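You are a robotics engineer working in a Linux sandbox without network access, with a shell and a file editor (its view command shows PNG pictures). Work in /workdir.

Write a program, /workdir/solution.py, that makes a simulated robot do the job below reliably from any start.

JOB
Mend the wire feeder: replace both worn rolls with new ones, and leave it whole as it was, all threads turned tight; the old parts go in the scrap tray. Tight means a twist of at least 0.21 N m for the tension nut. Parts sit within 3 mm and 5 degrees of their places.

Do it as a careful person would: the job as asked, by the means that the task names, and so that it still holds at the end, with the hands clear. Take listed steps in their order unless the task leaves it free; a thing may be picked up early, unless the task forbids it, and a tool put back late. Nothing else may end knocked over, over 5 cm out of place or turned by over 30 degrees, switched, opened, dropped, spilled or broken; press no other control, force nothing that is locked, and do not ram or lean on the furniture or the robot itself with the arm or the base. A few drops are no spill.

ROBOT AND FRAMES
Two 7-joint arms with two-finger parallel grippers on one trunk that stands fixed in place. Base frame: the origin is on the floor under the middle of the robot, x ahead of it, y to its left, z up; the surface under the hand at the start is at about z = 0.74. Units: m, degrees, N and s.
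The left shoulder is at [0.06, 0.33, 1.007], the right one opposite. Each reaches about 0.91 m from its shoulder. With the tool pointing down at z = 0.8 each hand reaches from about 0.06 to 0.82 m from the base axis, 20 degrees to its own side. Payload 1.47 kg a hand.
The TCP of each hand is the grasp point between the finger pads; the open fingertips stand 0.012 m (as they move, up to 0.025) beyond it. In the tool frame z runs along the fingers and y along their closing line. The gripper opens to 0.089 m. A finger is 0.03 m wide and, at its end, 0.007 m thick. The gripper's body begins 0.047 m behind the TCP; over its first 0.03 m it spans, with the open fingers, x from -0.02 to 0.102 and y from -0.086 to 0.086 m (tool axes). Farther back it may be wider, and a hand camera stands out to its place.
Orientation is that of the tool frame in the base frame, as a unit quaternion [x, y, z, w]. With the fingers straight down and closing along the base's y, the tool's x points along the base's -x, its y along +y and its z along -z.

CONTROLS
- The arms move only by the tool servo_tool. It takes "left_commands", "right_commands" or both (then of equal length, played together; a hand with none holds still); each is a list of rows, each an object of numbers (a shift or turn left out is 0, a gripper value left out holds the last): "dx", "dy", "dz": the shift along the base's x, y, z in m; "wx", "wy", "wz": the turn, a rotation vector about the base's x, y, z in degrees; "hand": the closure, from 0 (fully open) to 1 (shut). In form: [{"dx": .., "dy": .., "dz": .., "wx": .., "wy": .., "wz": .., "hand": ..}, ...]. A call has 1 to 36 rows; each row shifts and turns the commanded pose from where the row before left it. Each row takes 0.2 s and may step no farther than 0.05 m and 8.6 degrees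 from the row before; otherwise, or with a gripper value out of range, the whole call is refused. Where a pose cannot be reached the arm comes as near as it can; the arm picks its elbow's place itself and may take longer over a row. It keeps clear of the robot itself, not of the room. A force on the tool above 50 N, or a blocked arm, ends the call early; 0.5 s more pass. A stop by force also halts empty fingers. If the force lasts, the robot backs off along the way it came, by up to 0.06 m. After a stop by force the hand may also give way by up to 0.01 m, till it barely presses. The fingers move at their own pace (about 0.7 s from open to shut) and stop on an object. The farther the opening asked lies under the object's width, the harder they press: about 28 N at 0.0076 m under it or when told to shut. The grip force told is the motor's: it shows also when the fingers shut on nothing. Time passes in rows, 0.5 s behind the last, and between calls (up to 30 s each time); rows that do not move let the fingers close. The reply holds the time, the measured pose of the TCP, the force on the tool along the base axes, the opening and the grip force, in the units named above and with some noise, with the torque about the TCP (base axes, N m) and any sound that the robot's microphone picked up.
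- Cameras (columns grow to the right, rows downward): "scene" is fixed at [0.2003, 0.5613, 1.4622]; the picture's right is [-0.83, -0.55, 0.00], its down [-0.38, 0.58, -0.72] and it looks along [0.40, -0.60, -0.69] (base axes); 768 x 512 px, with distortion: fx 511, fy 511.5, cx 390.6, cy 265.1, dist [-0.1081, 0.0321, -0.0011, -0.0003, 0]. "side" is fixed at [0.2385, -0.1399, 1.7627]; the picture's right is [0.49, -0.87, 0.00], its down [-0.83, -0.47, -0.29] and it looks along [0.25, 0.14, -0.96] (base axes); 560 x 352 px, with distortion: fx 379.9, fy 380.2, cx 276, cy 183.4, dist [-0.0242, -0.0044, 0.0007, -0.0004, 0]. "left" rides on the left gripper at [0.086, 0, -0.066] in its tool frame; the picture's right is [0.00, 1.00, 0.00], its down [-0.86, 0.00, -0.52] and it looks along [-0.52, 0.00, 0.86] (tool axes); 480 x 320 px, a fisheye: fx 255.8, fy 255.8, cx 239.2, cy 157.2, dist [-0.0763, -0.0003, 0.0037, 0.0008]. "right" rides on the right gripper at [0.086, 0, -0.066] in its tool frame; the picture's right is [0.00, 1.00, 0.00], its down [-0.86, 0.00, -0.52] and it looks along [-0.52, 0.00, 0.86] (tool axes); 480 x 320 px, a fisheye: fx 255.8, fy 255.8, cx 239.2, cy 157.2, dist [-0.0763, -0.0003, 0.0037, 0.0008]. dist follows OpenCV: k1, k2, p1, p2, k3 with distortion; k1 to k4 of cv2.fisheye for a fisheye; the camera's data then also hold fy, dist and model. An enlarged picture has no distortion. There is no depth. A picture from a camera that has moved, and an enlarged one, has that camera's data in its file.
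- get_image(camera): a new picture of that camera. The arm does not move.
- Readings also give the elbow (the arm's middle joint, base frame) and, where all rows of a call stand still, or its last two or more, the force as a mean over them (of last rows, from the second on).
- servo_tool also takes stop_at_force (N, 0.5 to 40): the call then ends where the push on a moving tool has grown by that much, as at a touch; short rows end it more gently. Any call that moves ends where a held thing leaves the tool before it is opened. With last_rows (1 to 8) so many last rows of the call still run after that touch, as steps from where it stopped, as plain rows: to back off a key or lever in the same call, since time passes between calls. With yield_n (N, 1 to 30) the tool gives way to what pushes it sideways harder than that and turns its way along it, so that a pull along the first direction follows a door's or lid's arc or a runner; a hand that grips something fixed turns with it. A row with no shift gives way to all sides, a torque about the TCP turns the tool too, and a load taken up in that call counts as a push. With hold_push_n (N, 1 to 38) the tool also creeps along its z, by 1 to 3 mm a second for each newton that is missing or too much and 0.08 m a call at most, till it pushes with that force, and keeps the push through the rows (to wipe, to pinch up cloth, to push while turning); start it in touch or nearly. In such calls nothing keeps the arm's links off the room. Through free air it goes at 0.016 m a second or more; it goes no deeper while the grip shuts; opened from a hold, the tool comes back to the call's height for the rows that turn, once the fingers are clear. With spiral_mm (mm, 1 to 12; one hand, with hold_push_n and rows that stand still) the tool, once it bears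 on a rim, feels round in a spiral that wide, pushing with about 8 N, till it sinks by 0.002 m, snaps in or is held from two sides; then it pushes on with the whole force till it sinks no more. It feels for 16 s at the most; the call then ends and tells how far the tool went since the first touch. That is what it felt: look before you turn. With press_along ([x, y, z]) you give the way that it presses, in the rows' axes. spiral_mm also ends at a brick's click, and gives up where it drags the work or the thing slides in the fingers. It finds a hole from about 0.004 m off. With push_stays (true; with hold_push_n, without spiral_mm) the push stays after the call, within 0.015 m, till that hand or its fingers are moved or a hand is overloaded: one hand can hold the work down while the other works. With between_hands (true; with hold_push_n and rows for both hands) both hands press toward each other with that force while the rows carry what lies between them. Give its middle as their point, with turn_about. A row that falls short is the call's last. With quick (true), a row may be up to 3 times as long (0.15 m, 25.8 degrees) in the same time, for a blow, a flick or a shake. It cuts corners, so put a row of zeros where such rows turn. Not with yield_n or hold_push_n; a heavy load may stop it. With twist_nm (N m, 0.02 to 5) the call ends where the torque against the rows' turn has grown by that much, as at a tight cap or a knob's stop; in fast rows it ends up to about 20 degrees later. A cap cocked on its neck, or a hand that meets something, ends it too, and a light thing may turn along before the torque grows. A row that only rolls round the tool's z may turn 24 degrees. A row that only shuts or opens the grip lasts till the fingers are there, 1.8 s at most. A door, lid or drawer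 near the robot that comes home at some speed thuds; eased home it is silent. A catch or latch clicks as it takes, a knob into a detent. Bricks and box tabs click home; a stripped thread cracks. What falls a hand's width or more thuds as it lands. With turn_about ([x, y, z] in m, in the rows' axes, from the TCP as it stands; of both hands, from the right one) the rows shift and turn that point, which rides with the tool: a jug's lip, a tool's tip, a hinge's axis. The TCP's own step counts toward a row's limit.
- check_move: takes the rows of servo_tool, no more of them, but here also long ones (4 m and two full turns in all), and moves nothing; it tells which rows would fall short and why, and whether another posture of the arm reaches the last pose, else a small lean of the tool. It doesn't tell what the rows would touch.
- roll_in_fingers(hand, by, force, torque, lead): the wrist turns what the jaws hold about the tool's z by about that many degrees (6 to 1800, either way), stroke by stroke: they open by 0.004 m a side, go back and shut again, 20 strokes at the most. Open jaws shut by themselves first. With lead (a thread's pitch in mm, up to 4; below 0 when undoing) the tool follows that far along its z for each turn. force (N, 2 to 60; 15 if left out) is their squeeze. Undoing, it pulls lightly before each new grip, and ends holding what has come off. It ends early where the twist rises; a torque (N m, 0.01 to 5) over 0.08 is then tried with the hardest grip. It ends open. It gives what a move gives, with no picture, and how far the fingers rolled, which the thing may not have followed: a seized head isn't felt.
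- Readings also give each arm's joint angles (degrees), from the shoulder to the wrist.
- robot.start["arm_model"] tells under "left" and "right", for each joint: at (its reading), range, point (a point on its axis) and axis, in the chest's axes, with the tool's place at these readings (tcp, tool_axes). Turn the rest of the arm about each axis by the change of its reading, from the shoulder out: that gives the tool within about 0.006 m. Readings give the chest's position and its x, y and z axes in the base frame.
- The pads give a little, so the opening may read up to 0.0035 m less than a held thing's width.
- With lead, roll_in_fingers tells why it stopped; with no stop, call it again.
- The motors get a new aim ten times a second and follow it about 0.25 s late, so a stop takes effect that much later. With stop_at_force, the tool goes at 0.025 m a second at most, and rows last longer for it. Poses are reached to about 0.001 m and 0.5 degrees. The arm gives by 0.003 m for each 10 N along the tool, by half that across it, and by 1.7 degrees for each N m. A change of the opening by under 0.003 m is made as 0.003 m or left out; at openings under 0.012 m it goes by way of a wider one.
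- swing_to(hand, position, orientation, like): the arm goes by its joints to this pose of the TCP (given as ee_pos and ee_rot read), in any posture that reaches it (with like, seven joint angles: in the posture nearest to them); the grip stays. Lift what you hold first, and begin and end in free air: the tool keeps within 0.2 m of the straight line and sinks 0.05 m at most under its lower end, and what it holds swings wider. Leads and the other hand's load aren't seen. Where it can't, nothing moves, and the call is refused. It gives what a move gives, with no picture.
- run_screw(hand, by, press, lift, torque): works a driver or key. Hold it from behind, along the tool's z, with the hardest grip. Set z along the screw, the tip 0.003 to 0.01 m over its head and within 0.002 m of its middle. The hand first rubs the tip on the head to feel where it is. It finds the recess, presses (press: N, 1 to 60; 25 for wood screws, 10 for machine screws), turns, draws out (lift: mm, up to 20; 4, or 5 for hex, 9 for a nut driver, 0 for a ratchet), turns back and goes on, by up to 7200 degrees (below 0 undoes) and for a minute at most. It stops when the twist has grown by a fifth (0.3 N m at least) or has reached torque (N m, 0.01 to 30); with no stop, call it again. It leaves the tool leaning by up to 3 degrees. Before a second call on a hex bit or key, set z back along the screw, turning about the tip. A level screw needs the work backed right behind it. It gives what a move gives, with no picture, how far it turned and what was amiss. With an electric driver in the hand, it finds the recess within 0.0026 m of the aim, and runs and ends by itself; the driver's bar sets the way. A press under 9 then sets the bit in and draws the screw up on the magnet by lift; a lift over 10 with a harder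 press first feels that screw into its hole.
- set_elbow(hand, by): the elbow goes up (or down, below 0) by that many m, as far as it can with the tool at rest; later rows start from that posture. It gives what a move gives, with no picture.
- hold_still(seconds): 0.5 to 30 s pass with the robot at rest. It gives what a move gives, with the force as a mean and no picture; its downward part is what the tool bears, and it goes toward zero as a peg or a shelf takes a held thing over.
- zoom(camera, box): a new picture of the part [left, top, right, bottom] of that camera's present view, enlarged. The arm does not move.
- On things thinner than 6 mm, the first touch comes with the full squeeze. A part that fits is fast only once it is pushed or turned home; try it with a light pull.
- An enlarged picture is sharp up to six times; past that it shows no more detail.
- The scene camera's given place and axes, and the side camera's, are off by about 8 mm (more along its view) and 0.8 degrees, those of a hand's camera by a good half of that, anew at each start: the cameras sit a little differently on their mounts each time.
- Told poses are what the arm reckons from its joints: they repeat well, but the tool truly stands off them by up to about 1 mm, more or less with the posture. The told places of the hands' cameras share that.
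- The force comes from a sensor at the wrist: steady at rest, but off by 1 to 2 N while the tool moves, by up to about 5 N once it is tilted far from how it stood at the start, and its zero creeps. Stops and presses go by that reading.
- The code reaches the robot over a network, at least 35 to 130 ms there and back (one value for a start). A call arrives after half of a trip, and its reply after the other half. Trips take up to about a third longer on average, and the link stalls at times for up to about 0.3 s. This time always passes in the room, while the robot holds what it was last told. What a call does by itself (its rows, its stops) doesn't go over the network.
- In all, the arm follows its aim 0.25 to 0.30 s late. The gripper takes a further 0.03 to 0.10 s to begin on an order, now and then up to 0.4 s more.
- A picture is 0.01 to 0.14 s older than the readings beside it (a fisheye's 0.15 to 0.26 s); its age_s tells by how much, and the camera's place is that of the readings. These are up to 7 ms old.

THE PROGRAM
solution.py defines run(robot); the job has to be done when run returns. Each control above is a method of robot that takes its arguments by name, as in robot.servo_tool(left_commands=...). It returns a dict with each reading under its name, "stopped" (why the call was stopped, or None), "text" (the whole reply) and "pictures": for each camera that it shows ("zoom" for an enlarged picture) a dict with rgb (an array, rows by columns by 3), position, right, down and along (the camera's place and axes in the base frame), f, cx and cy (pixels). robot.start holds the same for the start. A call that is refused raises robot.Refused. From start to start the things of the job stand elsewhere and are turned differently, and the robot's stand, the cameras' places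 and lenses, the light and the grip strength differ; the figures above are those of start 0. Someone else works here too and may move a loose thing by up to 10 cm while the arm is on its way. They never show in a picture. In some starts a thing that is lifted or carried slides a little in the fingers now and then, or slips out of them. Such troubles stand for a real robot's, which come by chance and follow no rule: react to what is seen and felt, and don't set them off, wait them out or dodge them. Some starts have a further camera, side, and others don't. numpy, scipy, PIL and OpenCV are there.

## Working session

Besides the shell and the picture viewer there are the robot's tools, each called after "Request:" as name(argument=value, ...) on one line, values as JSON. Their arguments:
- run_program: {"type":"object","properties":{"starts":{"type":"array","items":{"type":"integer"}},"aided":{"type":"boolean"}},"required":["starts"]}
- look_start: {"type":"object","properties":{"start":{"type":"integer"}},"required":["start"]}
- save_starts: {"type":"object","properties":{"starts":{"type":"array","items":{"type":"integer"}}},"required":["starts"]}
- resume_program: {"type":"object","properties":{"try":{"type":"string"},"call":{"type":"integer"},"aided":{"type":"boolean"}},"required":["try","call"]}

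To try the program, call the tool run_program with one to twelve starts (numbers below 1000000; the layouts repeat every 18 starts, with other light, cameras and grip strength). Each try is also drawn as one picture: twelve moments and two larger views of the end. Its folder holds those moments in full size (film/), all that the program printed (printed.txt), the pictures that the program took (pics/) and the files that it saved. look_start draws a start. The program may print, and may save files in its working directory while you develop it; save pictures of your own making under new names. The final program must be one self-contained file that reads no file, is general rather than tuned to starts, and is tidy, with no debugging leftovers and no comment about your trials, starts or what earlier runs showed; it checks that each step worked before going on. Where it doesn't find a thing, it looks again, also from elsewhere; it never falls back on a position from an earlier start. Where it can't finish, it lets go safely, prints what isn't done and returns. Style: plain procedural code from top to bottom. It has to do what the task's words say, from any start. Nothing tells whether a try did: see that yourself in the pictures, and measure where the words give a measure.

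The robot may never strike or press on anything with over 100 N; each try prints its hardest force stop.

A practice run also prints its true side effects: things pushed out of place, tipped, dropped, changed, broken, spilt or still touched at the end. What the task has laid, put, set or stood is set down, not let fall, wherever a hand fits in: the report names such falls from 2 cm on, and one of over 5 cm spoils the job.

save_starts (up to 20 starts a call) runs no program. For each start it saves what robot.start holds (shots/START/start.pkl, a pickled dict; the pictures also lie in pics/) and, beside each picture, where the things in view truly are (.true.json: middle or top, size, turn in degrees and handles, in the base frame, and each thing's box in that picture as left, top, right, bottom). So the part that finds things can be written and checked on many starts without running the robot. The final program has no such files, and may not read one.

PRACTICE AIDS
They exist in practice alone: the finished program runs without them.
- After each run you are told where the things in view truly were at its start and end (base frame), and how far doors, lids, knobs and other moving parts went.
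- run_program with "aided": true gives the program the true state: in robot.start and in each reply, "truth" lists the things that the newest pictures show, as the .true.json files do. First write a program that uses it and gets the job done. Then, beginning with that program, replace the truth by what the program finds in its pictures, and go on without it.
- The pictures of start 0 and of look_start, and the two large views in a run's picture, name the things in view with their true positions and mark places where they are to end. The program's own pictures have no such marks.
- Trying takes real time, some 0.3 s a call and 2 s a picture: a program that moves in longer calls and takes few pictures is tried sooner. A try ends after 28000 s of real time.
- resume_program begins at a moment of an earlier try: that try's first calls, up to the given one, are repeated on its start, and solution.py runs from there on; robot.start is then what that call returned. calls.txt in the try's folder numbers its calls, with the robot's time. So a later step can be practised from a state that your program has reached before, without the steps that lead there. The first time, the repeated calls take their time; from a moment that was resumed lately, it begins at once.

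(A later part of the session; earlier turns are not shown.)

```bash
cd /workdir; cat src/4_*.py src/5_*.py
```

```text
# ---------------------------------------------------------------- pictures

def camera_at(pic, error):
    """A picture with its camera's pose corrected by a shift and a turn in tool axes."""
    tilt = Rotation.from_rotvec(pic["tool"].apply(error[3:]), degrees=True)
    return dict(pic, position=pic["tcp"] + pic["tool"].apply(error[:3] + [0.0865, 0, -0.066]),
                axes=tilt.apply(pic["told axes"]))


def as_taken(pic, axes):
    pic = dict(pic, tcp=tcp(S.hand), tool=tool_turn(S.hand))
    pic["told axes"] = np.array(axes, float)
    return camera_at(pic, S.camera_error[S.hand])


def project(pic, points):
    x, y, z = np.moveaxis((points - pic["position"]) @ pic["axes"].T, -1, 0)
    if pic.get("model") == "fisheye":
        radius = np.hypot(x, y) + 1e-9
        angle = np.minimum(np.arctan2(radius, z), 1.6)
        scale = angle * np.polyval([*pic["dist"][::-1], 1], angle ** 2) / radius
    else:
        scale = 1 / np.maximum(z, 1e-3)
    return np.stack([pic["cx"] + pic["f"] * scale * x, pic["cy"] + pic.get("fy", pic["f"]) * scale * y], -1)


def picture(centre=None, half=0.034):
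    """The working hand's view; if a point is given, enlarged round it (None if that is out of view)."""
    if not S.steady:
        call("hold_still", seconds=0.5)
    if centre is None:
        pic = call("get_image", camera=S.hand)["pictures"][S.hand]
    else:
        mount = [[0, 1, 0], [-0.856, 0, -0.517], [-0.517, 0, 0.856]]
        wide = as_taken(S.lens[S.hand], tool_turn(S.hand).apply(mount))
        pixel, size = project(wide, centre[:3]), np.array(wide["rgb"].shape[1::-1])
        if np.any(np.abs(pixel - size / 2) > size / 2 - 8):
            return None
        pixels = max(40, wide["f"] * half / np.linalg.norm(centre[:3] - wide["position"]))
        box = np.r_[np.maximum(pixel - pixels, 0), np.minimum(pixel + pixels, size)].astype(int)
        pic = call("zoom", camera=S.hand, box=box.tolist())["pictures"]["zoom"]
    return as_taken(pic, [pic["right"], pic["down"], pic["along"]])


def gradients(rgb, blur):
    """Gradients of brightness and two colour differences along columns and rows, against the local light."""
    rgb = rgb.astype(np.float32)
    light = cv2.GaussianBlur(rgb.mean(2), (0, 0), 8 * blur)[..., None] + 12
    mixed = cv2.GaussianBlur(rgb, (0, 0), blur) @ np.float32([[0.33, 1, 0], [0.33, -1, 1], [0.33, 0, -1]])
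    return [cv2.Sobel(mixed, cv2.CV_32F, *order) * blur / 3.2 / light for order in ((1, 0), (0, 1))]


def edge_strength(grads, pixels, normals):
    """How strongly the picture changes across and along edges with these normals."""
    gx, gy = (cv2.remap(grad, np.float32(pixels), None, cv2.INTER_LINEAR) for grad in grads)
    nx, ny = normals[:, :1, None], normals[:, 1:, None]
    return np.linalg.norm(gx * nx + gy * ny, axis=-1), np.linalg.norm(gx * ny - gy * nx, axis=-1)


def edges_in_view(pic, name, pose):
    """The circles and flanks of a round part in any pose, as far as they can be seen and told apart."""
    kind, eye = kind_of(name), rotation_of(pose).inv().apply(pic["position"] - pose[:3])
    sight, aside = eye / np.linalg.norm(eye), math.hypot(*eye[:2])
    edges = [circle(*ring, count=round(3000 * ring[0])) for ring in kind.profile + kind.rings]
    for (radius, upper), (other, lower) in zip(kind.profile, kind.profile[1:]):
        if radius == other and abs(sight[2]) < 0.85:
            for side in (1, -1):
                flank = turned(radius * eye[:2] / aside, side * math.degrees(math.acos(radius / aside)))
                edges.append(line([*flank, -upper], [*flank, -lower], round(500 * (lower - upper))))
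    points, tangents, side = outline(*edges)
    sight[2] *= abs(sight[2]) > 0.25  # a face that is seen at a glance shows nothing
    x, y, z = (points[:, None] + np.linspace(0.0005, 0.04, 80)[:, None] * sight).T
    radii, depths = np.transpose(kind.profile)
    seen = np.all(np.hypot(x, y) > np.interp(-z, depths, radii, 0, 0) - 0.0001, 0) & (np.abs(tangents @ sight) < 0.9)
    flat = np.cross(points, eye / np.linalg.norm(eye))
    seen &= ~np.tril(cdist(flat, flat) < 0.0012, -1)[:, seen].any(1)
    return points[seen], tangents[seen], side[seen]


def visible_edges(pic, edges, pose):
    """The points of an outline that the camera can see, with their pixels and normals in the picture."""
    points, tangents, side = edges
    turn = rotation_of(pose)
    places = turn.apply(points) + pose[:3]
    sight = pic["position"] - places
    facing = np.sum(turn.apply(np.cross(tangents, UP)) * sight, 1) / np.linalg.norm(sight, axis=1)
    pixels = project(pic, places)
    along = project(pic, places + 1e-4 * turn.apply(tangents)) - pixels
    normals = along[:, ::-1] * [1, -1] / (np.linalg.norm(along, axis=1, keepdims=True) + 1e-12)
    inside = np.all((pixels > 4) & (pixels < np.array(pic["rgb"].shape[1::-1]) - 5), axis=1)
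    keep = inside & ((side == 0) | (side * facing > 0.1))
    return points[keep], pixels[keep], normals[keep]


def gradients_of(pic, blur):
    known = pic.setdefault("gradients", {})
    if blur not in known:
        known[blur] = gradients(pic["rgb"], blur)
    return known[blur]


def rough_fit(pic, edges, guess, spread, blur):
    """Try the outline at all places, distances and turns within the spread; gives the best score and pose."""
    def steps(limit, step):
        return np.arange(-round(limit / step), round(limit / step) + 1) * step

    grads, away = gradients_of(pic, 1.6 * blur), np.linalg.norm(guess[:3] - pic["position"])
    ray, metres = (guess[:3] - pic["position"]) / away, away / pic["f"]
    finest = 2 * blur * metres / np.abs(edges[0][:, :2]).max()
    offsets = steps(3 * spread[:3].max() / metres, 2 * blur)
    shifts = np.stack(np.meshgrid(offsets, offsets), -1).reshape(-1, 2)
    best, pose = 0, guess
    for depth in steps(2.5 * spread[2] / max(0.4, abs(ray[2])), away * finest):
        for yaw in steps(2.5 * spread[3], math.degrees(1.5 * finest)):
            trial = guess + [*(ray * depth), yaw, 0, 0]
            _, pixels, normals = visible_edges(pic, edges, trial)
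            if len(pixels) < 24:
                continue
            across, along = edge_strength(grads, pixels[:, None] + shifts, normals)
            clear = np.maximum(across - along, 0)
            moves = ray * depth + shifts * metres @ pic["axes"][:2]
            scores = (clear / (clear + 0.15)).mean(0) * np.exp(-0.01 * np.sum((moves / spread[:3]) ** 2, 1))
            if scores.max() > best:
                best, pose = scores.max(), guess + [*moves[scores.argmax()], yaw, 0, 0]
    return best, pose


def fit(pic, edges, guess, spread):
    """Lay an outline on the picture's edges. Gives its pose and the share of it that lies on an edge."""
    blur = 1 if pic.get("model") == "fisheye" else 2
    spread = np.array(spread, float)
    pose = rough_fit(pic, edges, guess, np.r_[spread[:2], 0.003, spread[3]], blur)[1]
    grads = gradients_of(pic, blur)
    for width in (3, 2, 1.5, 1.5):
        points, pixels, normals = visible_edges(pic, edges, pose)
        if len(points) < 24:
            return guess, 0.0
        offsets = np.linspace(-1, 1, 41) * width * blur
        across, along = edge_strength(grads, pixels[:, None] + normals[:, None] * offsets[:, None], normals)
        peak = np.arange(len(points)), across.argmax(1)
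        found = pixels + normals * offsets[peak[1], None]
        clear = (peak[1] % 40 > 0) & (across[peak] > np.maximum(0.05, 1.3 * along[peak]))

        def misses(trial):
            return np.sum((project(pic, rotation_of(trial).apply(points) + trial[:3]) - found) * normals, 1) / blur

        for _ in range(4):
            miss = misses(pose)
            slopes = np.array([misses(pose + step) - miss for step in 0.01 * np.diag(spread)]) / 0.01
            weighted = slopes * clear * np.minimum(across[peak] / 0.2, 1) ** 2 / (1 + (miss / 0.6) ** 2)
            pull = weighted @ miss + (pose - guess) / np.maximum(spread, 1e-9) * (spread > 0)
            pose = pose - spread * np.linalg.solve(weighted @ slopes.T + np.eye(6), pull)
    return pose, float(np.mean(clear & (np.abs(misses(pose)) < 0.9)))


def onto_plane(pic, pose, point, normal):
    """One picture tells a distance poorly: slide the pose along the line of sight onto a plane, if that is near."""
    sight = pose[:3] - pic["position"]
    share = (point - pose[:3]) @ normal / (sight @ normal)
    return pose + [*(share * sight), 0, 0, 0] if abs(share) < 0.022 else pose


def plan_view(pic, centre, z, half, cell):
    """The picture as seen from straight above, for things at the height z; also each cell's x and y."""
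    ticks = np.arange(-round(half / cell), round(half / cell) + 1) * cell
    places = np.stack(np.meshgrid(centre[0] + ticks, centre[1] + ticks, z), -1)[:, :, 0]
    return cv2.remap(pic["rgb"], np.float32(project(pic, places)), None, cv2.INTER_LINEAR), places[..., :2]


def peaks_of(score):
    peaks = np.argwhere((score > 0.2) & (score == cv2.dilate(score, np.ones((15, 15)))))
    return sorted(map(tuple, peaks), key=lambda peak: -score[peak])


def sightings(pic, name, z, centre, half):
    """Poses at the height z where the wide picture shows something like a thing's rim, the best first."""
    kind, cell = kind_of(name), 0.003 if is_large(name) else 0.0015
    view, places = plan_view(pic, centre, z - kind.rim, half + max(kind.half), cell)
    gx, gy = gradients(view, 1.0)
    field = np.sum((gx + 1j * gy) ** 2, -1)
    field *= 1 / (np.abs(field) + 0.03)
    points, tangents, _ = (column[np.isclose(kind.edges[0][:, 2], -kind.rim)] for column in kind.edges)
    size = math.ceil(math.hypot(*kind.half) / cell) + 1
    best, yaws = np.zeros(field.shape), np.zeros(field.shape)
    for yaw in range(0, 180 if is_large(name) else 1, 3):
        kernel = np.zeros((2 * size + 1, 2 * size + 1), complex)
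        columns, rows = (np.rint(turned(points[:, :2], yaw) / cell).astype(int) + size).T
        np.add.at(kernel, (rows, columns), (turned(tangents[:, :2], yaw) @ [1j, -1]) ** 2 / len(points))
        score = sum(cv2.filter2D(np.float32(part(field)), -1, np.float32(part(kernel))) for part in (np.real, np.imag))
        best, yaws = np.maximum(best, score), np.where(score > best, yaw, yaws)
    return [level_pose(places[peak], z, yaws[peak]) for peak in peaks_of(best)]


def blobs(pic, name, z, centre, half):
    """Places at the height z where the wide picture shows a patch of a small part's colour, the best first."""
    kind, cell = kind_of(name), 0.0015
    view, places = plan_view(pic, centre, z, half, cell)
    mask, size = np.float32(kind.colour(*np.moveaxis(view + 4.0, -1, 0))), 0.6 * kind.half[0] / cell
    score = cv2.GaussianBlur(mask, (0, 0), size) - cv2.GaussianBlur(mask, (0, 0), 2.5 * size)
    return [level_pose(places[peak], z) for peak in peaks_of(score)]


# ---------------------------------------------------------------- finding things

def colour_share(pic, name, pose):
    """The share of a thing at this pose that shows its colour in the picture."""
    kind = kind_of(name)
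    if is_large(name):
        points = rectangle(*(0.85 * np.array(kind.half)))[0]
    else:
        points = np.vstack([circle(0.6 * kind.half[0], depth)[0] for depth in (0.001, 0.6 * kind.tall)])
    pixels = np.float32(project(pic, rotation_of(pose).apply(points) + pose[:3]))
    return np.mean(kind.colour(*cv2.remap(pic["rgb"], pixels[None], None, cv2.INTER_LINEAR)[0].T + 4.0))


def measure(name, guess, spread=0.003, pic=None):
    """Fit a thing's outline near a guess. Gives the picture, the pose and how well it fits (1 is enough)."""
    kind = kind_of(name)
    pic = pic or (picture() if is_large(name) else picture(guess, 0.025 + 3 * spread))
    if pic is None:
        return None, guess, 0.0
    edges, match, play, coloured = kind.edges, kind.match, [0.003, kind.period / 5, 0, 0], 0.05
    if is_large(name):
        play, coloured = [0.003, 3, 1, 2], 0.4 if pic["tcp"][2] < guess[2] + 0.09 else 0.7
    elif has_tumbled(name, guess):
        edges, match = edges_in_view(pic, name, guess), max(0.42, 0.8 * match)
        coloured = 0 if kind.colour is is_steel else 0.3  # steel on edge mirrors the table
        play = [0.0004, 4 * (guess[5] < 180), 0, 0] if guess[5] in kind.lies else [0.002, 4, 0, 3]
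    pose, share = fit(pic, edges, guess, [spread, spread, *play])
    return pic, pose, share / match * (colour_share(pic, name, pose) >= coloured)


def examine(name, guess, spread=0.003, pic=None):
    """Look for a thing that rests near a guess. Notes its pose and tells whether it is there."""
    guess = guess if has_tumbled(name, guess) else guess * [1, 1, 1, 1, 0, 0]
    pic, pose, quality = measure(name, guess, spread, pic)
    if quality >= 1:
        heights = np.add([TABLE] if name == TRAY else [TABLE, TRAY_FLOOR], top_height(name, guess[5]))
        if name != TRAY and not guess[5]:
            heights = [*heights, kind_of(name).seat]
        S.things[name] = onto_plane(pic, pose, min(heights, key=lambda z: abs(z - pose[2])) * UP, UP)
    return quality >= 1


def lying(name, middle, yaw, tilt):
    """The pose of a small part that has its middle at this point."""
    pose = np.array([*middle, yaw, 0, tilt], float)
    return pose + [*(kind_of(name).tall / 2 * rotation_of(pose).apply(UP)), 0, 0, 0]


def fit_any_way(pic, name, guess, spread):
    """Fit a small part that may be tilted. Gives how much of the picture that explains, and the pose."""
    edges = edges_in_view(pic, name, guess)
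    pose, share = fit(pic, edges, guess, spread)
    return (share - 0.35) * len(edges[0]), pose


def identify(name, guess):
    """Look for a small part that may lie in any way on the table, near a guess."""
    pic, fits = picture(guess), []
    if pic is None:
        return False
    for tilt in kind_of(name).lies:
        for yaw in range(0, 360, 30) if tilt % 180 else [0]:
            trial = lying(name, guess[:3], yaw, tilt)
            trial[2] = TABLE + top_height(name, tilt)
            fits.append(fit_any_way(pic, name, trial, [0.003, 0.003, 0.0003, 6 if tilt % 180 else 0, 0, 0]))
    evidence, pose = max(fits, key=first)
    return evidence > 0 and could_be(name, pose) and examine(name, pose, 0.002, pic)


def make_out(name, guess):
    """Look for a small part that lies askew on other things, somewhere on the line of sight to a guess."""
    pic, fits = picture(guess), []
    if pic is None:
        return False
    sight = guess[:3] - pic["position"]
    for z in np.arange(TABLE + 0.012, 0.86, 0.025):
        for tilt in range(0, max(kind_of(name).lies) + 1, 18):
            for yaw in range(0, 360, 24) if tilt % 180 else [0]:
                trial = lying(name, guess[:3] + sight * (z - guess[2]) / sight[2], yaw, tilt)
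                edges = edges_in_view(pic, name, trial)
                score, pose = rough_fit(pic, edges, trial, np.array([0.004, 0.004, 0.001, 0]), 4)
                fits.append(((score - 0.3) * len(edges[0]), pose))
    for keep in (12, 8, 3):
        fits = [fit_any_way(pic, name, pose, [0.002, 0.002, 0.004, 8, 0, 6])
                for _, pose in sorted(fits, key=first)[-keep:]]
    evidence, pose = max(fits, key=first)
    if not 0 <= pose[5] <= 180:
        pose[3], pose[5] = pose[3] + 180, abs(wrap(pose[5]))
    return evidence > 12 and could_be(name, pose) and examine(name, pose, 0.002, pic)


def could_be(name, guess):
    """Whether a thing can be at a guess: on the feeder or on the table beside it, and where no other is."""
    if S.feeder is None:
        return True
    if guess[2] > TABLE + kind_of(name).tall + 0.02:
        possible = distance(guess, S.feeder) < 0.16
    else:
        possible = gaps_to(np.array([block for block in S.fixed_blocks if block[6] > guess[2] - 0.01]), guess).min() > 0
    return possible and all(distance(guess, pose) > 0.012 or abs(pose[2] - guess[2]) > 0.01
                            for other, pose in S.things.items() if other != name)


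def pick_out(pic, name, centre, half, heights):
    """Look for a thing anywhere round a centre in a wide picture, checking the likeliest places closely."""
    for z in heights:
        guesses = [guess for guess in sightings(pic, name, z, centre, half) if could_be(name, guess)]
        if is_large(name):
            ways = [guess - [0, 0, 0, yaw, 0, 0] for guess in guesses[:3] for yaw in range(0, kind_of(name).period, 180)]
            found = ways and examine(name, max(ways, key=lambda way: measure(name, way, pic=pic)[2]), pic=pic)
        elif z > DECK:
            found = any(examine(name, guess) for guess in guesses[:2])
        elif name in S.places:
            patches = [guess for guess in blobs(pic, name, TABLE + 0.012, centre, half) if could_be(name, guess)]
            found = any(identify(name, guess) for guess in patches[:3] + guesses[:2])
        else:
            found = any(examine(name, guess) for guess in guesses[:4])
        if found:
            return True
    return False


def pick_out_askew(pic, name, centre):
    """Look for a small part that has fallen onto other things."""
    guesses = blobs(pic, name, 0.8, centre, 0.13)[:3] + sightings(pic, name, 0.815, centre, 0.13)[:3]
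    return any(make_out(name, guess) for guess in guesses)


def look_down_on(point, yaw):
    """Give the working hand a wide view of what lies round a point."""
    view = within_reach(S.hand, [*(point[:2] - turned((0.035, 0), yaw)), 1.0], yaw)
    ground = np.where(gaps_to(all_blocks(), view) < 0.12, all_blocks()[:, 6], TABLE).max()
    travel([*view[:2], max(view[2], ground + 0.06)], yaw, opening=None if S.held else 0.089)
    return picture()


def overviews():
    """Wide pictures of the working hand's side of the table."""
    side = SIDE[S.hand]
    travel([0.42, 0.12 * side, 1.08], 15 * side, opening=None if S.held else 0.089)
    yield picture()
    if S.feeder is not None:
        travel([S.feeder[0] + 0.02, 0.5 * S.feeder[1] + 0.17 * side, 1.03], 15 * side)
        yield picture()
    travel([0.3, 0.3 * side, 1.1], 25 * side)
    yield picture()


def search(name):
    """Look for a thing from four sides round where it was, then all over the table; yields after each look."""
    kind = kind_of(name)
    heights = [TABLE + kind.tall + 0.001]
    if name != TRAY:
        heights += [kind.seat] + ([] if name == BRIDGE else [kind.seat + 0.008, DECK + kind.tall])
    last, S.first_view = S.things.get(name), S.first_view + 55  # no search begins as the one before it
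    for centre in [last] if last is not None else [beside(S.feeder, (0.08, y)) for y in (0.12, -0.12)]:
        use(S.hand if S.held else nearer_hand(centre))
        for yaw in S.first_view + np.arange(0, 360, 90):
            yield pick_out(look_down_on(centre, yaw * SIDE[S.hand]), name, centre, 0.13, heights)
        for yaw in S.first_view + np.arange(45, 360, 90) if name in S.places and not is_large(name) else ():
            yield pick_out_askew(look_down_on(centre, yaw * SIDE[S.hand]), name, centre)
    for hand in [S.hand] if S.held else SIDE:
        use(hand)
        for pic in overviews():
            yield pick_out(pic, name, beside(S.feeder, (-0.08, 0.25 * SIDE[hand])), 0.36, heights)


def find_again(name):
    """Search for a thing till what is found looks the same from a second side."""
    for found in search(name):
        for turn in (90, 180) if found else ():
            look_down_on(S.things[name], S.aim[S.hand].yaw + turn)
            if examine(name, S.things[name]):
                return
    raise GiveUp(f"the {name} can't be found")


def calibrate(nut):
    """Learn how the working hand's camera sits on its mount, by looking at one nut from several sides."""
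    def misses(values):
        terms = [(values[2:3] - nut[2]) / 0.0003, values[3:6] / 0.004, values[6:] / 0.45]
        for pic, seen in views:
            camera = camera_at(pic, values[3:])
            due = camera["axes"] @ (values[:3] - camera["position"])
            terms += [(due[:2] - seen[:2] * due[2] / seen[2]) / 0.00015, (due[2:] - seen[2]) / 0.001]
        return np.concatenate(terms)

    views, place = [], nut[:3]
    for over, turn, aside in ((0.08, -140, 0), (0.06, -140, 0.05), (0.06, -140, -0.05), (0.032, -140, 0),
                              (0.032, -50, 0), (0.08, -50, 0), (0.08, 40, 0), (0.032, 40, 0)):
        yaw = middle_yaw(S.hand, place) + turn * SIDE[S.hand]
        travel([*(place[:2] + turned((0, aside), yaw)), nut[2] + over], yaw, opening=0.089)
        pic, pose, quality = measure("left nut", level_pose(place, nut[2]), 0.005 if views else 0.008)
        if quality >= 1:
            views.append((pic, pic["axes"] @ (pose[:3] - pic["position"])))
            values = least_squares(misses, np.r_[place, S.camera_error[S.hand]], loss="soft_l1",
                                   x_scale=[0.001] * 6 + [0.1] * 3).x
            place, S.camera_error[S.hand] = values[:3], values[3:]
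    if len(views) < 5:
        raise Mishap("the nut doesn't show clearly")
    return place


def note_feeder():
    """Take the feeder's place from its bridge, and the places of its parts from that."""
    S.feeder = level_pose(S.things[BRIDGE], KINDS["bridge"].seat, wrap(S.things[BRIDGE][3]))
    S.fixed_blocks = [(*beside(S.feeder, (x, y)), S.feeder[3], half_x, half_y, 0, top)
                      for x, y, half_x, half_y, top in FEEDER_BLOCKS]
    S.things[BRIDGE] = S.feeder
    for side, sign in SIDE.items():
        for kind, offset in (("nut", POST), ("cap", SHAFT), ("worn roll", SHAFT)):
            S.things[f"{side} {kind}"] = level_pose(beside(S.feeder, offset * [1, sign]), KINDS[kind].seat, S.feeder[3])


def find_feeder():
    """Find the feeder, and calibrate both cameras on its nut nearest to the middle."""
    for x, y in ((0.55, 0.02), (0.44, 0.02), (0.62, 0.14), (0.62, -0.14), (0.45, -0.22), (0.45, 0.22)):
        use(nearer_hand((x, y)))
        travel([x, y, 1.08], 0, opening=0.089)
        if pick_out(picture(), BRIDGE, (x + 0.05, y), 0.3, [KINDS["bridge"].seat]):
            break
    else:
        raise GiveUp("the feeder can't be found")
    note_feeder()
    nut = min((S.things[side + " nut"] for side in SIDE), key=lambda pose: abs(pose[1]))
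    place = calibrate(nut)
    use("left" if S.hand == "right" else "right")
    S.bias[S.hand] += (calibrate(place) - place) * [1, 1, 0]  # so both hands reckon in one frame
    S.aim[S.hand].point -= S.bias[S.hand]
    travel([*beside(S.feeder, (-0.02, 0)), 0.93], S.feeder[3])
    if not examine(BRIDGE, S.feeder, 0.005):
        raise Mishap("the bridge doesn't show clearly")
    note_feeder()


def note_leaflet(pics):
    """Find the foot of the leaflet that leans back behind the feeder, and keep it as a flight of blocks."""
    paper, cell = 0, 0.005
    for pic in pics:
        view, places = plan_view(pic, beside(S.feeder, (0.16, 0)), TABLE, 0.45, cell)
        behind = turned(places - S.feeder[:2], -S.feeder[3])[..., 0] > 0.09
        red, blue = view[..., 0] + 4.0, view[..., 2] + 4.0
        wood = ~behind & (red > 40)
        paleness = np.log(blue / red / np.median((blue / red)[wood]))
        paper = np.maximum(paper, np.clip(paleness / 0.12 - 0.8, 0, 1) * (red > 0.7 * np.median(red[wood])))
    ticks = np.arange(-52, 53) * cell
    best, foot = 0.35, None
    for yaw in S.feeder[3] + np.arange(-40, 41, 2):
        depth, aside = np.moveaxis(turned(np.stack(np.meshgrid(ticks, ticks), -1), -yaw), -1, 0)
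        sheet, around = (np.abs(depth - 0.01) < 0.01) & (np.abs(aside) < 0.21), (np.abs(depth) < 0.02) & (np.abs(aside) < 0.24)
        score = behind * cv2.filter2D(np.float32(paper), -1, np.float32((2.0 * sheet - around) / sheet.sum()))
        if score.max() > best:
            best, foot = score.max(), level_pose(places[np.unravel_index(score.argmax(), score.shape)], TABLE, yaw)
    if foot is not None:
        S.fixed_blocks += [(*beside(foot, ((0.2 + depth) / 2, 0)), foot[3], (0.2 - depth) / 2, 0.22, 0, TABLE + 2 * depth + 0.02)
                           for depth in np.arange(0, 0.14, 0.015)]


def survey():
    """Find the tray, the new rolls and the leaflet."""
    wanted, forward = [TRAY, "left new roll", "right new roll"], []
    for hand in sorted(SIDE, key=lambda hand: hand != S.hand):
        use(hand)
        for number, pic in zip(range(2), overviews()):
            forward += [pic] * number
            for name in wanted:
                if name not in S.things:
                    pick_out(pic, name, beside(S.feeder, (-0.08, 0.25 * SIDE[hand])), 0.36, [TABLE + top_height(name)])
    note_leaflet(forward)
    for name in wanted:
        if name not in S.things:
            find_again(name)
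```

```bash
cd /workdir; cat src/6_*.py src/7_*.py
```

```text
# ---------------------------------------------------------------- handling parts

def held_pose():
    """Where the held part should be, if it hasn't slid."""
    point = tcp(S.hand) + tool_turn(S.hand).apply(S.held.offset)
    return level_pose(point, point[2], measured_yaw(S.hand) - S.held.turn)


def check_grip():
    """See how the part sits in the fingers now. Gives its pose, or None if it doesn't sit straight."""
    due = held_pose()
    pic, pose, quality = measure(S.held.name, due, 0.001)
    if quality < 0.75:
        return None
    if S.held.name != BRIDGE:
        pose = onto_plane(pic, pose, due[:3], tool_turn(S.hand).apply([1, 0, 0]))
    S.held.offset = tool_turn(S.hand).inv().apply(pose[:3] - tcp(S.hand))
    S.held.turn += wrap(due[3] - pose[3])
    return pose


def hand_over(goal, yaw, lean):
    """Where the TCP has to be for the held part to be at a goal."""
    return goal[:3] - attitude(yaw, lean).apply(S.held.offset)


def take(name, hand, lean, turn, shift=0.0):
    """Go down on a part, looking on the way, grip it and lift it free. False if it has to be planned anew."""
    kind, planned = kind_of(name), S.things[name]
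    use(hand)
    yaw, width = planned[3] + turn, grip_width(name, planned)
    travel(grip_point(name, planned, yaw, lean, shift) + 0.045 * UP, yaw, lean, width + 0.012)
    for around in (False, True):
        if not examine(name, S.things[name], 0.002 if around else 0.004):
            raise Mishap(f"the {name} isn't where it was")
        pose = S.things[name]
        if np.linalg.norm(pose[:3] - planned[:3]) > 0.005 or abs(pose[3] - planned[3]) > 6:
            return False
        yaw = S.aim[hand].yaw + wrap(pose[3] + turn - S.aim[hand].yaw)
        point = grip_point(name, pose, yaw, lean, shift)
        if not around:
            move(point + 0.035 * UP, yaw)
            if not move(point, step=0.005, stop_at=6):
                S.bumps.append((point, yaw))
                raise Mishap(f"the fingers met something at the {name}")
    go_exactly(point, yaw)
    S.places.setdefault(name, pose)
    jaws(0)
    if not (0.01 if has_tumbled(name, pose) else width - 0.004) < gap(hand) < width + 0.004:
        S.bumps.append((point, yaw))
        raise Mishap(f"the fingers missed the {name}")
    offset = 0.02 * UP if has_tumbled(name, pose) else tool_turn(hand).inv().apply(pose[:3] - tcp(hand)) * [1, 0, 1]
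    S.held = SimpleNamespace(name=name, offset=offset, turn=turn, lean=lean, width=gap(hand), period=kind.period or 15)
    del S.things[name]
    lead = kind.lead + kind.seat - pose[2] if pose[2] > kind.seat - 0.005 else 0
    free = point + (max(lead, 0) + 0.012) * UP
    if move(free, step=0.004, stop_at=18) or (tcp(hand)[2] > point[2] + 0.005 and move(free, step=0.004, stop_at=18)):
        return True
    move(point, step=0.004, stop_at=8)
    let_go(pose)
    raise Mishap(f"the {name} doesn't come free")


def let_go(pose):
    """Open the fingers on a part that rests at this pose, and lift them clear of it."""
    held, S.held = S.held, None
    S.things[held.name], S.fallen[held.name] = pose, False
    jaws(held.width + 0.012)
    rise(0.045)


def set_down(goals):
    """Set the held part down at the best of these places; where something is in the way, at the next best."""
    name, lean = S.held.name, S.held.lean
    for _ in range(3):
        goal, yaw = choose_release(goals)
        travel(hand_over(goal, yaw, lean) + 0.025 * UP, yaw, lean)
        check_grip()
        point = hand_over(goal, yaw, lean)
        if move(point + 0.006 * UP, step=0.005, stop_at=4):
            rise(-0.014, step=0.002, stop_at=2.5)
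        if held_pose()[2] < goal[2] + 0.008:
            return let_go(level_pose(held_pose(), goal[2], held_pose()[3]))
        rise(0.03)
        goals = [other for other in goals if distance(other, goal) > 0.045]
    raise Mishap(f"something is in the way of the {name}")


def drag_clear(name):
    """Draw a part that can't be gripped a little way from what it lies against, with the fingertips on its top."""
    kind, pose, blocks = kind_of(name), S.things[name], all_blocks(name)
    if is_large(name):
        raise Mishap(f"there is no room to grip the {name}")
    underfoot = (blocks[:, 6] > TABLE) & (blocks[:, 6] < pose[2] - top_height(name, pose[5]) + 0.006)
    blocks, crest = blocks[~underfoot], waist_of(name, pose)
    crest[2] = pose[2] - min(turned(kind.profile, -pose[5])[:, 1])
    away = max(range(0, 360, 15), key=lambda yaw: gaps_to(blocks, crest[:2] + turned((0.02, 0), yaw)).min())
    way = np.r_[turned((0.014, 0), away), 0]
    points = {(yaw, lean): crest + 0.35 * way - 0.025 * attitude(yaw, lean).apply(UP)
              for yaw in away + np.array([0, 30, -30, 180, 150, 210]) for lean in (0, 15, -15)}
    cost, hand, yaw, lean = min((hand_cost(hand, name, point, *angles, 0), hand, *angles)
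                                for hand in SIDE for angles, point in points.items())
    if cost == math.inf:
        raise Mishap(f"there is no room to get at the {name}")
    use(hand)
    travel(points[yaw, lean] + 0.02 * UP, yaw, lean, 0)
    if not move(points[yaw, lean] - 0.006 * UP, step=0.002, stop_at=2.5):
        move(tcp(hand) - 0.0018 * UP)
        move(S.aim[hand].point + way, step=0.002, stop_at=15)
    rise(0.04, step=0.005)
    find_again(name)


def move_clear(name):
    """Bring a part to the open table in front of the feeder, where both hands can get at it."""
    grip = choose_grip(name, []) or choose_grip(name, [], 0.009) or choose_grip(name, [], -0.009)
    tumbled = has_tumbled(name, S.things[name])
    if grip is None:
        drag_clear(name)
    elif take(name, *grip):
        set_down(free_spots(name, np.array([S.feeder[0] - 0.16, 0])))
        if tumbled:
            find_again(name)


def stand_up(name):
    """Bring a tumbled part upright: grip it across its axis and set it down with the hand leaning the other way."""
    for _ in range(12):
        if not has_tumbled(name, S.things[name]):
            return
        choice = choose_righting(name)
        if choice is None:
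            move_clear(name)
        elif take(name, *choice[:3]):
            S.held.lean = choice[3]
            set_down(free_spots(name, np.array([S.feeder[0] - 0.18, tcp(S.hand)[1]])))
            find_again(name)
    raise Mishap(f"the {name} can't be set upright")


def fetch(name, goals):
    """Take a part in a grip that suits the goals, moving it to a better place first if need be."""
    for _ in range(12):
        stand_up(name)
        grip = choose_grip(name, goals)
        if grip is None:
            move_clear(name)
        elif take(name, *grip):
            return
    raise Mishap(f"the {name} can't be gripped as it is needed")


def lower_feeling(z):
    """Lower the held part till the TCP is at the height z. Tells whether it got there.

    Where the part catches on a rim, it circles outward under a light push till it drops in."""
    def eased():
        return tcp(S.hand) + 0.00025 * (force(S.hand) - hanging) * [1, 1, 0]

    aim, hanging = S.aim[S.hand], force(S.hand)
    yaw, wobble, rim = aim.yaw, math.degrees(0.001 / max(kind_of(S.held.name).half)), None
    while True:
        move([*aim.point[:2], z - 0.003], step=0.001, stop_at=4)
        caught = eased()
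        if caught[2] < z + 0.003:
            return True
        if rim is None or caught[2] < rim[2] - 0.003:
            rim, spiral = caught, iter(range(3, 39))
        for count in spiral:
            radius = 0.0005 * math.sqrt(count)
            aside = turned((radius, 0), 360 * radius / 0.0008)
            move([*(rim[:2] + aside), caught[2] - 0.0013], yaw + wobble * math.sin(2 * count))
            if force(S.hand)[2] < hanging[2] + 1:
                break
        else:
            return False
        move(eased(), yaw)


def slide_on(name, rest):
    """Fetch a part and lower it over its shaft or posts till it rests so far over its place. It is still held."""
    kind, goal = kind_of(name), S.places[name]
    fetch(name, [goal])
    yaw, lean = choose_release([goal])[1], S.held.lean
    above = (kind.lead + 0.012) * UP
    travel(hand_over(goal, yaw, lean) + above, yaw, lean)
    for _ in range(2):
        pose = check_grip()
        if pose is None:
            raise Mishap(f"the {name} doesn't sit straight in the fingers")
        yaw = S.aim[S.hand].yaw + (wrap(goal[3] - pose[3], kind.period) if kind.period else 0)
        tilt = turned(pose[4:] - goal[4:], goal[3] - yaw)[1]
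        lean = S.held.lean = lean + tilt
        change = abs(yaw - S.aim[S.hand].yaw) + abs(tilt)
        move(hand_over(goal, yaw, lean) + above, yaw, lean)
        if change < 0.5:
            break
    point = hand_over(goal, yaw, lean)
    go_exactly(point + (kind.lead + 0.005) * UP)
    if not lower_feeling(point[2] + rest):
        raise Mishap(f"the {name} doesn't go on")


def in_place(name, rest=0.0):
    """Whether a part was last seen in its place, so far over it as told."""
    pose, goal = S.things[name], S.places[name]
    return distance(pose, goal) < 0.003 and abs(pose[2] - goal[2] - rest) < 0.002


def confirm(name, rest=0.0):
    """See that a part lies in its place, if need be from another side."""
    due = S.places[name] + [0, 0, rest, 0, 0, 0]
    if not (examine(name, due) and in_place(name, rest)):
        look_down_on(due, S.aim[S.hand].yaw + 90)
        if not (examine(name, due) and in_place(name, rest)):
            raise Mishap(f"the {name} doesn't sit right")


def reach_for_nut(name, turn):
    """Put the open fingers round a nut on its post, with the wrist turned so far from its middle."""
    post = S.things[name]
    use(nearer_hand(post))
    yaw = middle_yaw(S.hand, post) - 45 * SIDE[S.hand] + turn
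    travel(grip_point(name, post, yaw, 0) + 0.03 * UP, yaw, opening=0.04)
    if not examine(name, post) or distance(S.things[name], post) > 0.004:
        raise Mishap(f"the {name} isn't on its post")
    point = grip_point(name, level_pose(S.places.setdefault(name, S.things[name]), S.things[name][2]), yaw, 0)
    if not move(point, step=0.005, stop_at=6):
        raise Mishap(f"the fingers met something at the {name}")
    go_exactly(point)
    return point


def roll(by, to, rows=9, **options):
    """Turn the hand about its own axis while it goes to a point. Tells whether it turned all the way."""
    aim = S.aim[S.hand]
    drift = tcp(S.hand) - aim.point
    way = to - aim.point - (drift - np.clip(drift, -0.0005, 0.0005))
    aim.point, aim.yaw = np.array(to), aim.yaw + by
    row = dict(zip(("dx", "dy", "dz", "wz"), (np.r_[way * UP, by] / rows).tolist()))
    return not send([row] * rows, **options)["stopped"]


# ---------------------------------------------------------------- the steps of the job

def put_aside(name):
    """Take a part off the feeder and set it on the table."""
    if S.things[name][2] > TRAY_FLOOR + kind_of(name).tall + 0.003:
        start = S.things[name]
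        fetch(name, [])
        set_down(free_spots(name, start))


def take_off_nut(name):
    """Unscrew a nut in half turns till it stands free on its post, and put it aside."""
    seat = KINDS["nut"].seat
    if name not in S.places or distance(S.things[name], S.places[name]) < 0.004:
        point = reach_for_nut(name, -90)
        top = S.things[name][2]
        for stroke in range(max(0, round((seat + THREAD - top) / (PITCH / 2))) + 3):
            lift = min(PITCH / 2, max(0, seat + THREAD + 0.0005 - top))
            point, top = point + lift * UP, top + lift
            jaws(0)
            roll(180, point, 9 if stroke else 22)
            jaws(0.04)
            roll(-180, point)
        S.things[name] = level_pose(S.places[name], seat + THREAD)
    put_aside(name)


def in_tray(name):
    tray, pose = S.things[TRAY], S.things[name]
    inside = np.abs(turned(pose[:2] - tray[:2], -tray[3])) < np.array(KINDS["tray"].half) - 0.015
    return inside.all() and pose[2] < tray[2]


def find_tray():
    """Look where the tray stands now; what lies in it is taken to have gone along."""
    before, inside = S.things[TRAY], [name for name in S.things if not is_large(name) and in_tray(name)]
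    if not examine(TRAY, before, pic=look_down_on(before, 15 * SIDE[S.hand])):
        find_again(TRAY)
    tray = S.things[TRAY]
    tray[3] = before[3] + wrap(tray[3] - before[3], 180)
    for name in inside:
        S.things[name][:2] = beside(tray, turned(S.things[name][:2] - before[:2], -before[3]))


def scrap(name):
    """Take a worn roll off its shaft and set it into the tray."""
    if S.fallen.pop(name, False) or not in_tray(name):
        fetch(name, tray_spots(name))
        find_tray()
        set_down(tray_spots(name))
    use(nearer_hand(S.things[TRAY]))
    find_tray()
    if not examine(name, S.things[name], 0.004) or not in_tray(name):
        raise Mishap(f"the {name} doesn't show in the tray")


def put_on(name, rest=0.0):
    """Put a part on its shaft or posts, where it comes to rest so far over its place."""
    if S.fallen.pop(name, False) or not in_place(name, rest):
        slide_on(name, rest)
        let_go(S.places[name] + [0, 0, rest, 0, 0, 0])
        confirm(name, rest)


def fit_roll(name):
    """Put a new roll on the shaft where the worn one sat, its hex turned as that one's was."""
    S.places[name] = S.places[name.replace("new", "worn")]
    put_on(name)


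def fit_cap(name):
    """Put a cap on its shaft and push till it snaps home."""
    S.places[name] = level_pose(S.places[name.replace("cap", "worn roll")], KINDS["cap"].seat)
    if S.fallen.pop(name, False) or not in_place(name):
        S.snapped = False
        slide_on(name, 0.002)
        for _ in range(12):
            if S.snapped or force(S.hand)[2] > 24:
                break
            rise(-0.001)
        move(tcp(S.hand))
        let_go(S.places[name])
    if not S.snapped:
        above = S.places[name][:3] + 0.05 * UP
        travel(above, 90 * SIDE[S.hand], opening=0)
        move(above - 0.035 * UP, step=0.002, stop_at=25)
        move(above)
        jaws(0.03)
    confirm(name)


def start_nut(name):
    """Set a nut on the plain tip of its post."""
    put_on(name, THREAD)


def tighten(name):
    """Run a nut down in half turns, then turn on in small steps till the twist is enough."""
    seat = KINDS["nut"].seat
    point = reach_for_nut(name, 90)
    top = S.things[name][2]
    for _ in range(20):
        drop = min(PITCH / 2, max(0, top - seat))
        point, top = point - drop * UP, top - drop
        jaws(0)
        if not roll(-180, point, 9 if top > seat + 0.002 else 22, twist_nm=0.15):
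            break
        jaws(0.04)
        roll(180, point)
    twists = [0, 0, 0]
    while np.mean(twists[-3:]) < TIGHT and len(twists) < 33:
        roll(-2, S.aim[S.hand].point, 1)
        twists.append(S.now[S.hand + "_torque"][2])
    jaws(0.04)
    rise(0.03)
    if np.mean(twists[-3:]) < TIGHT and np.mean(twists[-10:]) < ENOUGH:
        raise Mishap(f"the {name} doesn't tighten")
    confirm(name)


def recover(name):
    """After a mishap: set down what is held, or lift the hand and find the part again."""
    if S.held:
        rise(kind_of(S.held.name).lead + 0.012, step=0.004, stop_at=18)
        set_down(free_spots(S.held.name, tcp(S.hand)))
        return
    if S.hand and tcp(S.hand)[2] < 0.93:
        jaws(kind_of(name).width + 0.012 if name else 0.089)  # the fingers may have shut on a shaft or post
        rise(0.04, step=0.005, stop_at=15)
    if name:
        find_again(name)
        stand_up(name)


def persist(step, name=None):
    """Do a step, trying again after each mishap."""
    for attempt in range(6):
        try:
            if attempt:
                recover(name)
            return step(name) if name else step()
        except Mishap as mishap:
            print(f"Trying again: {mishap}.")
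    raise GiveUp("the step failed again and again")


def leave_safely():
    """Set down whatever is held and take the hand away."""
    for action in (lambda: S.held and recover(None), park):
        try:
            action()
        except (Mishap, GiveUp) as trouble:
            print(f"While letting go: {trouble}.")


def both(step, words, kind):
    return [(step, f"{side} {kind}", words.format(f"{side} {kind}")) for side in SIDE]


STEPS = [
    (find_feeder, None, "find the feeder"),
    (survey, None, "find the tray and the new rolls"),
    *both(take_off_nut, "take the {} off", "nut"),
    (put_aside, BRIDGE, "lift the bridge off"),
    *both(put_aside, "pull the {} off", "cap"),
    *both(scrap, "put the {} in the scrap tray", "worn roll"),
    *both(fit_roll, "fit the {}", "new roll"),
    *both(fit_cap, "push the {} home", "cap"),
    (put_on, BRIDGE, "put the bridge back"),
    *both(start_nut, "put the {} back", "nut"),
    *both(tighten, "tighten the {}", "nut"),
    *both(scrap, "see that the {} lies in the tray", "worn roll"),
]


def run(robot):
    start = robot.start
    S.robot, S.now, S.steady, S.hand, S.held = robot, start, False, None, None
    S.feeder, S.fixed_blocks, S.things, S.places, S.fallen = None, [], {}, {}, {}
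    S.lens, S.snapped, S.bumps, S.first_view = start["pictures"], False, [], -55
    S.shoulder, S.bias, S.camera_error, S.aim = {}, {}, {}, {}
    for hand in SIDE:
        S.shoulder[hand] = np.add(start["chest position"], start["arm_model"][hand]["point"][0])
        S.bias[hand], S.camera_error[hand] = np.zeros(3), np.zeros(6)
        middle = middle_yaw(hand, tcp(hand))
        S.aim[hand] = SimpleNamespace(point=tcp(hand), yaw=middle + wrap(measured_yaw(hand) - middle),
                                      lean=0.0, opening=0.089)
    S.hand = "right"
    for number, (step, name, words) in enumerate(STEPS):
        try:
            persist(step, name)
        except GiveUp as reason:
            leave_safely()
            print(f"Stopped: {reason}. Not done: " + "; ".join(rest[2] for rest in STEPS[number:]) + ".")
            return
    leave_safely()
    print("Both rolls are replaced, the feeder is whole and its nuts are tight.")
```

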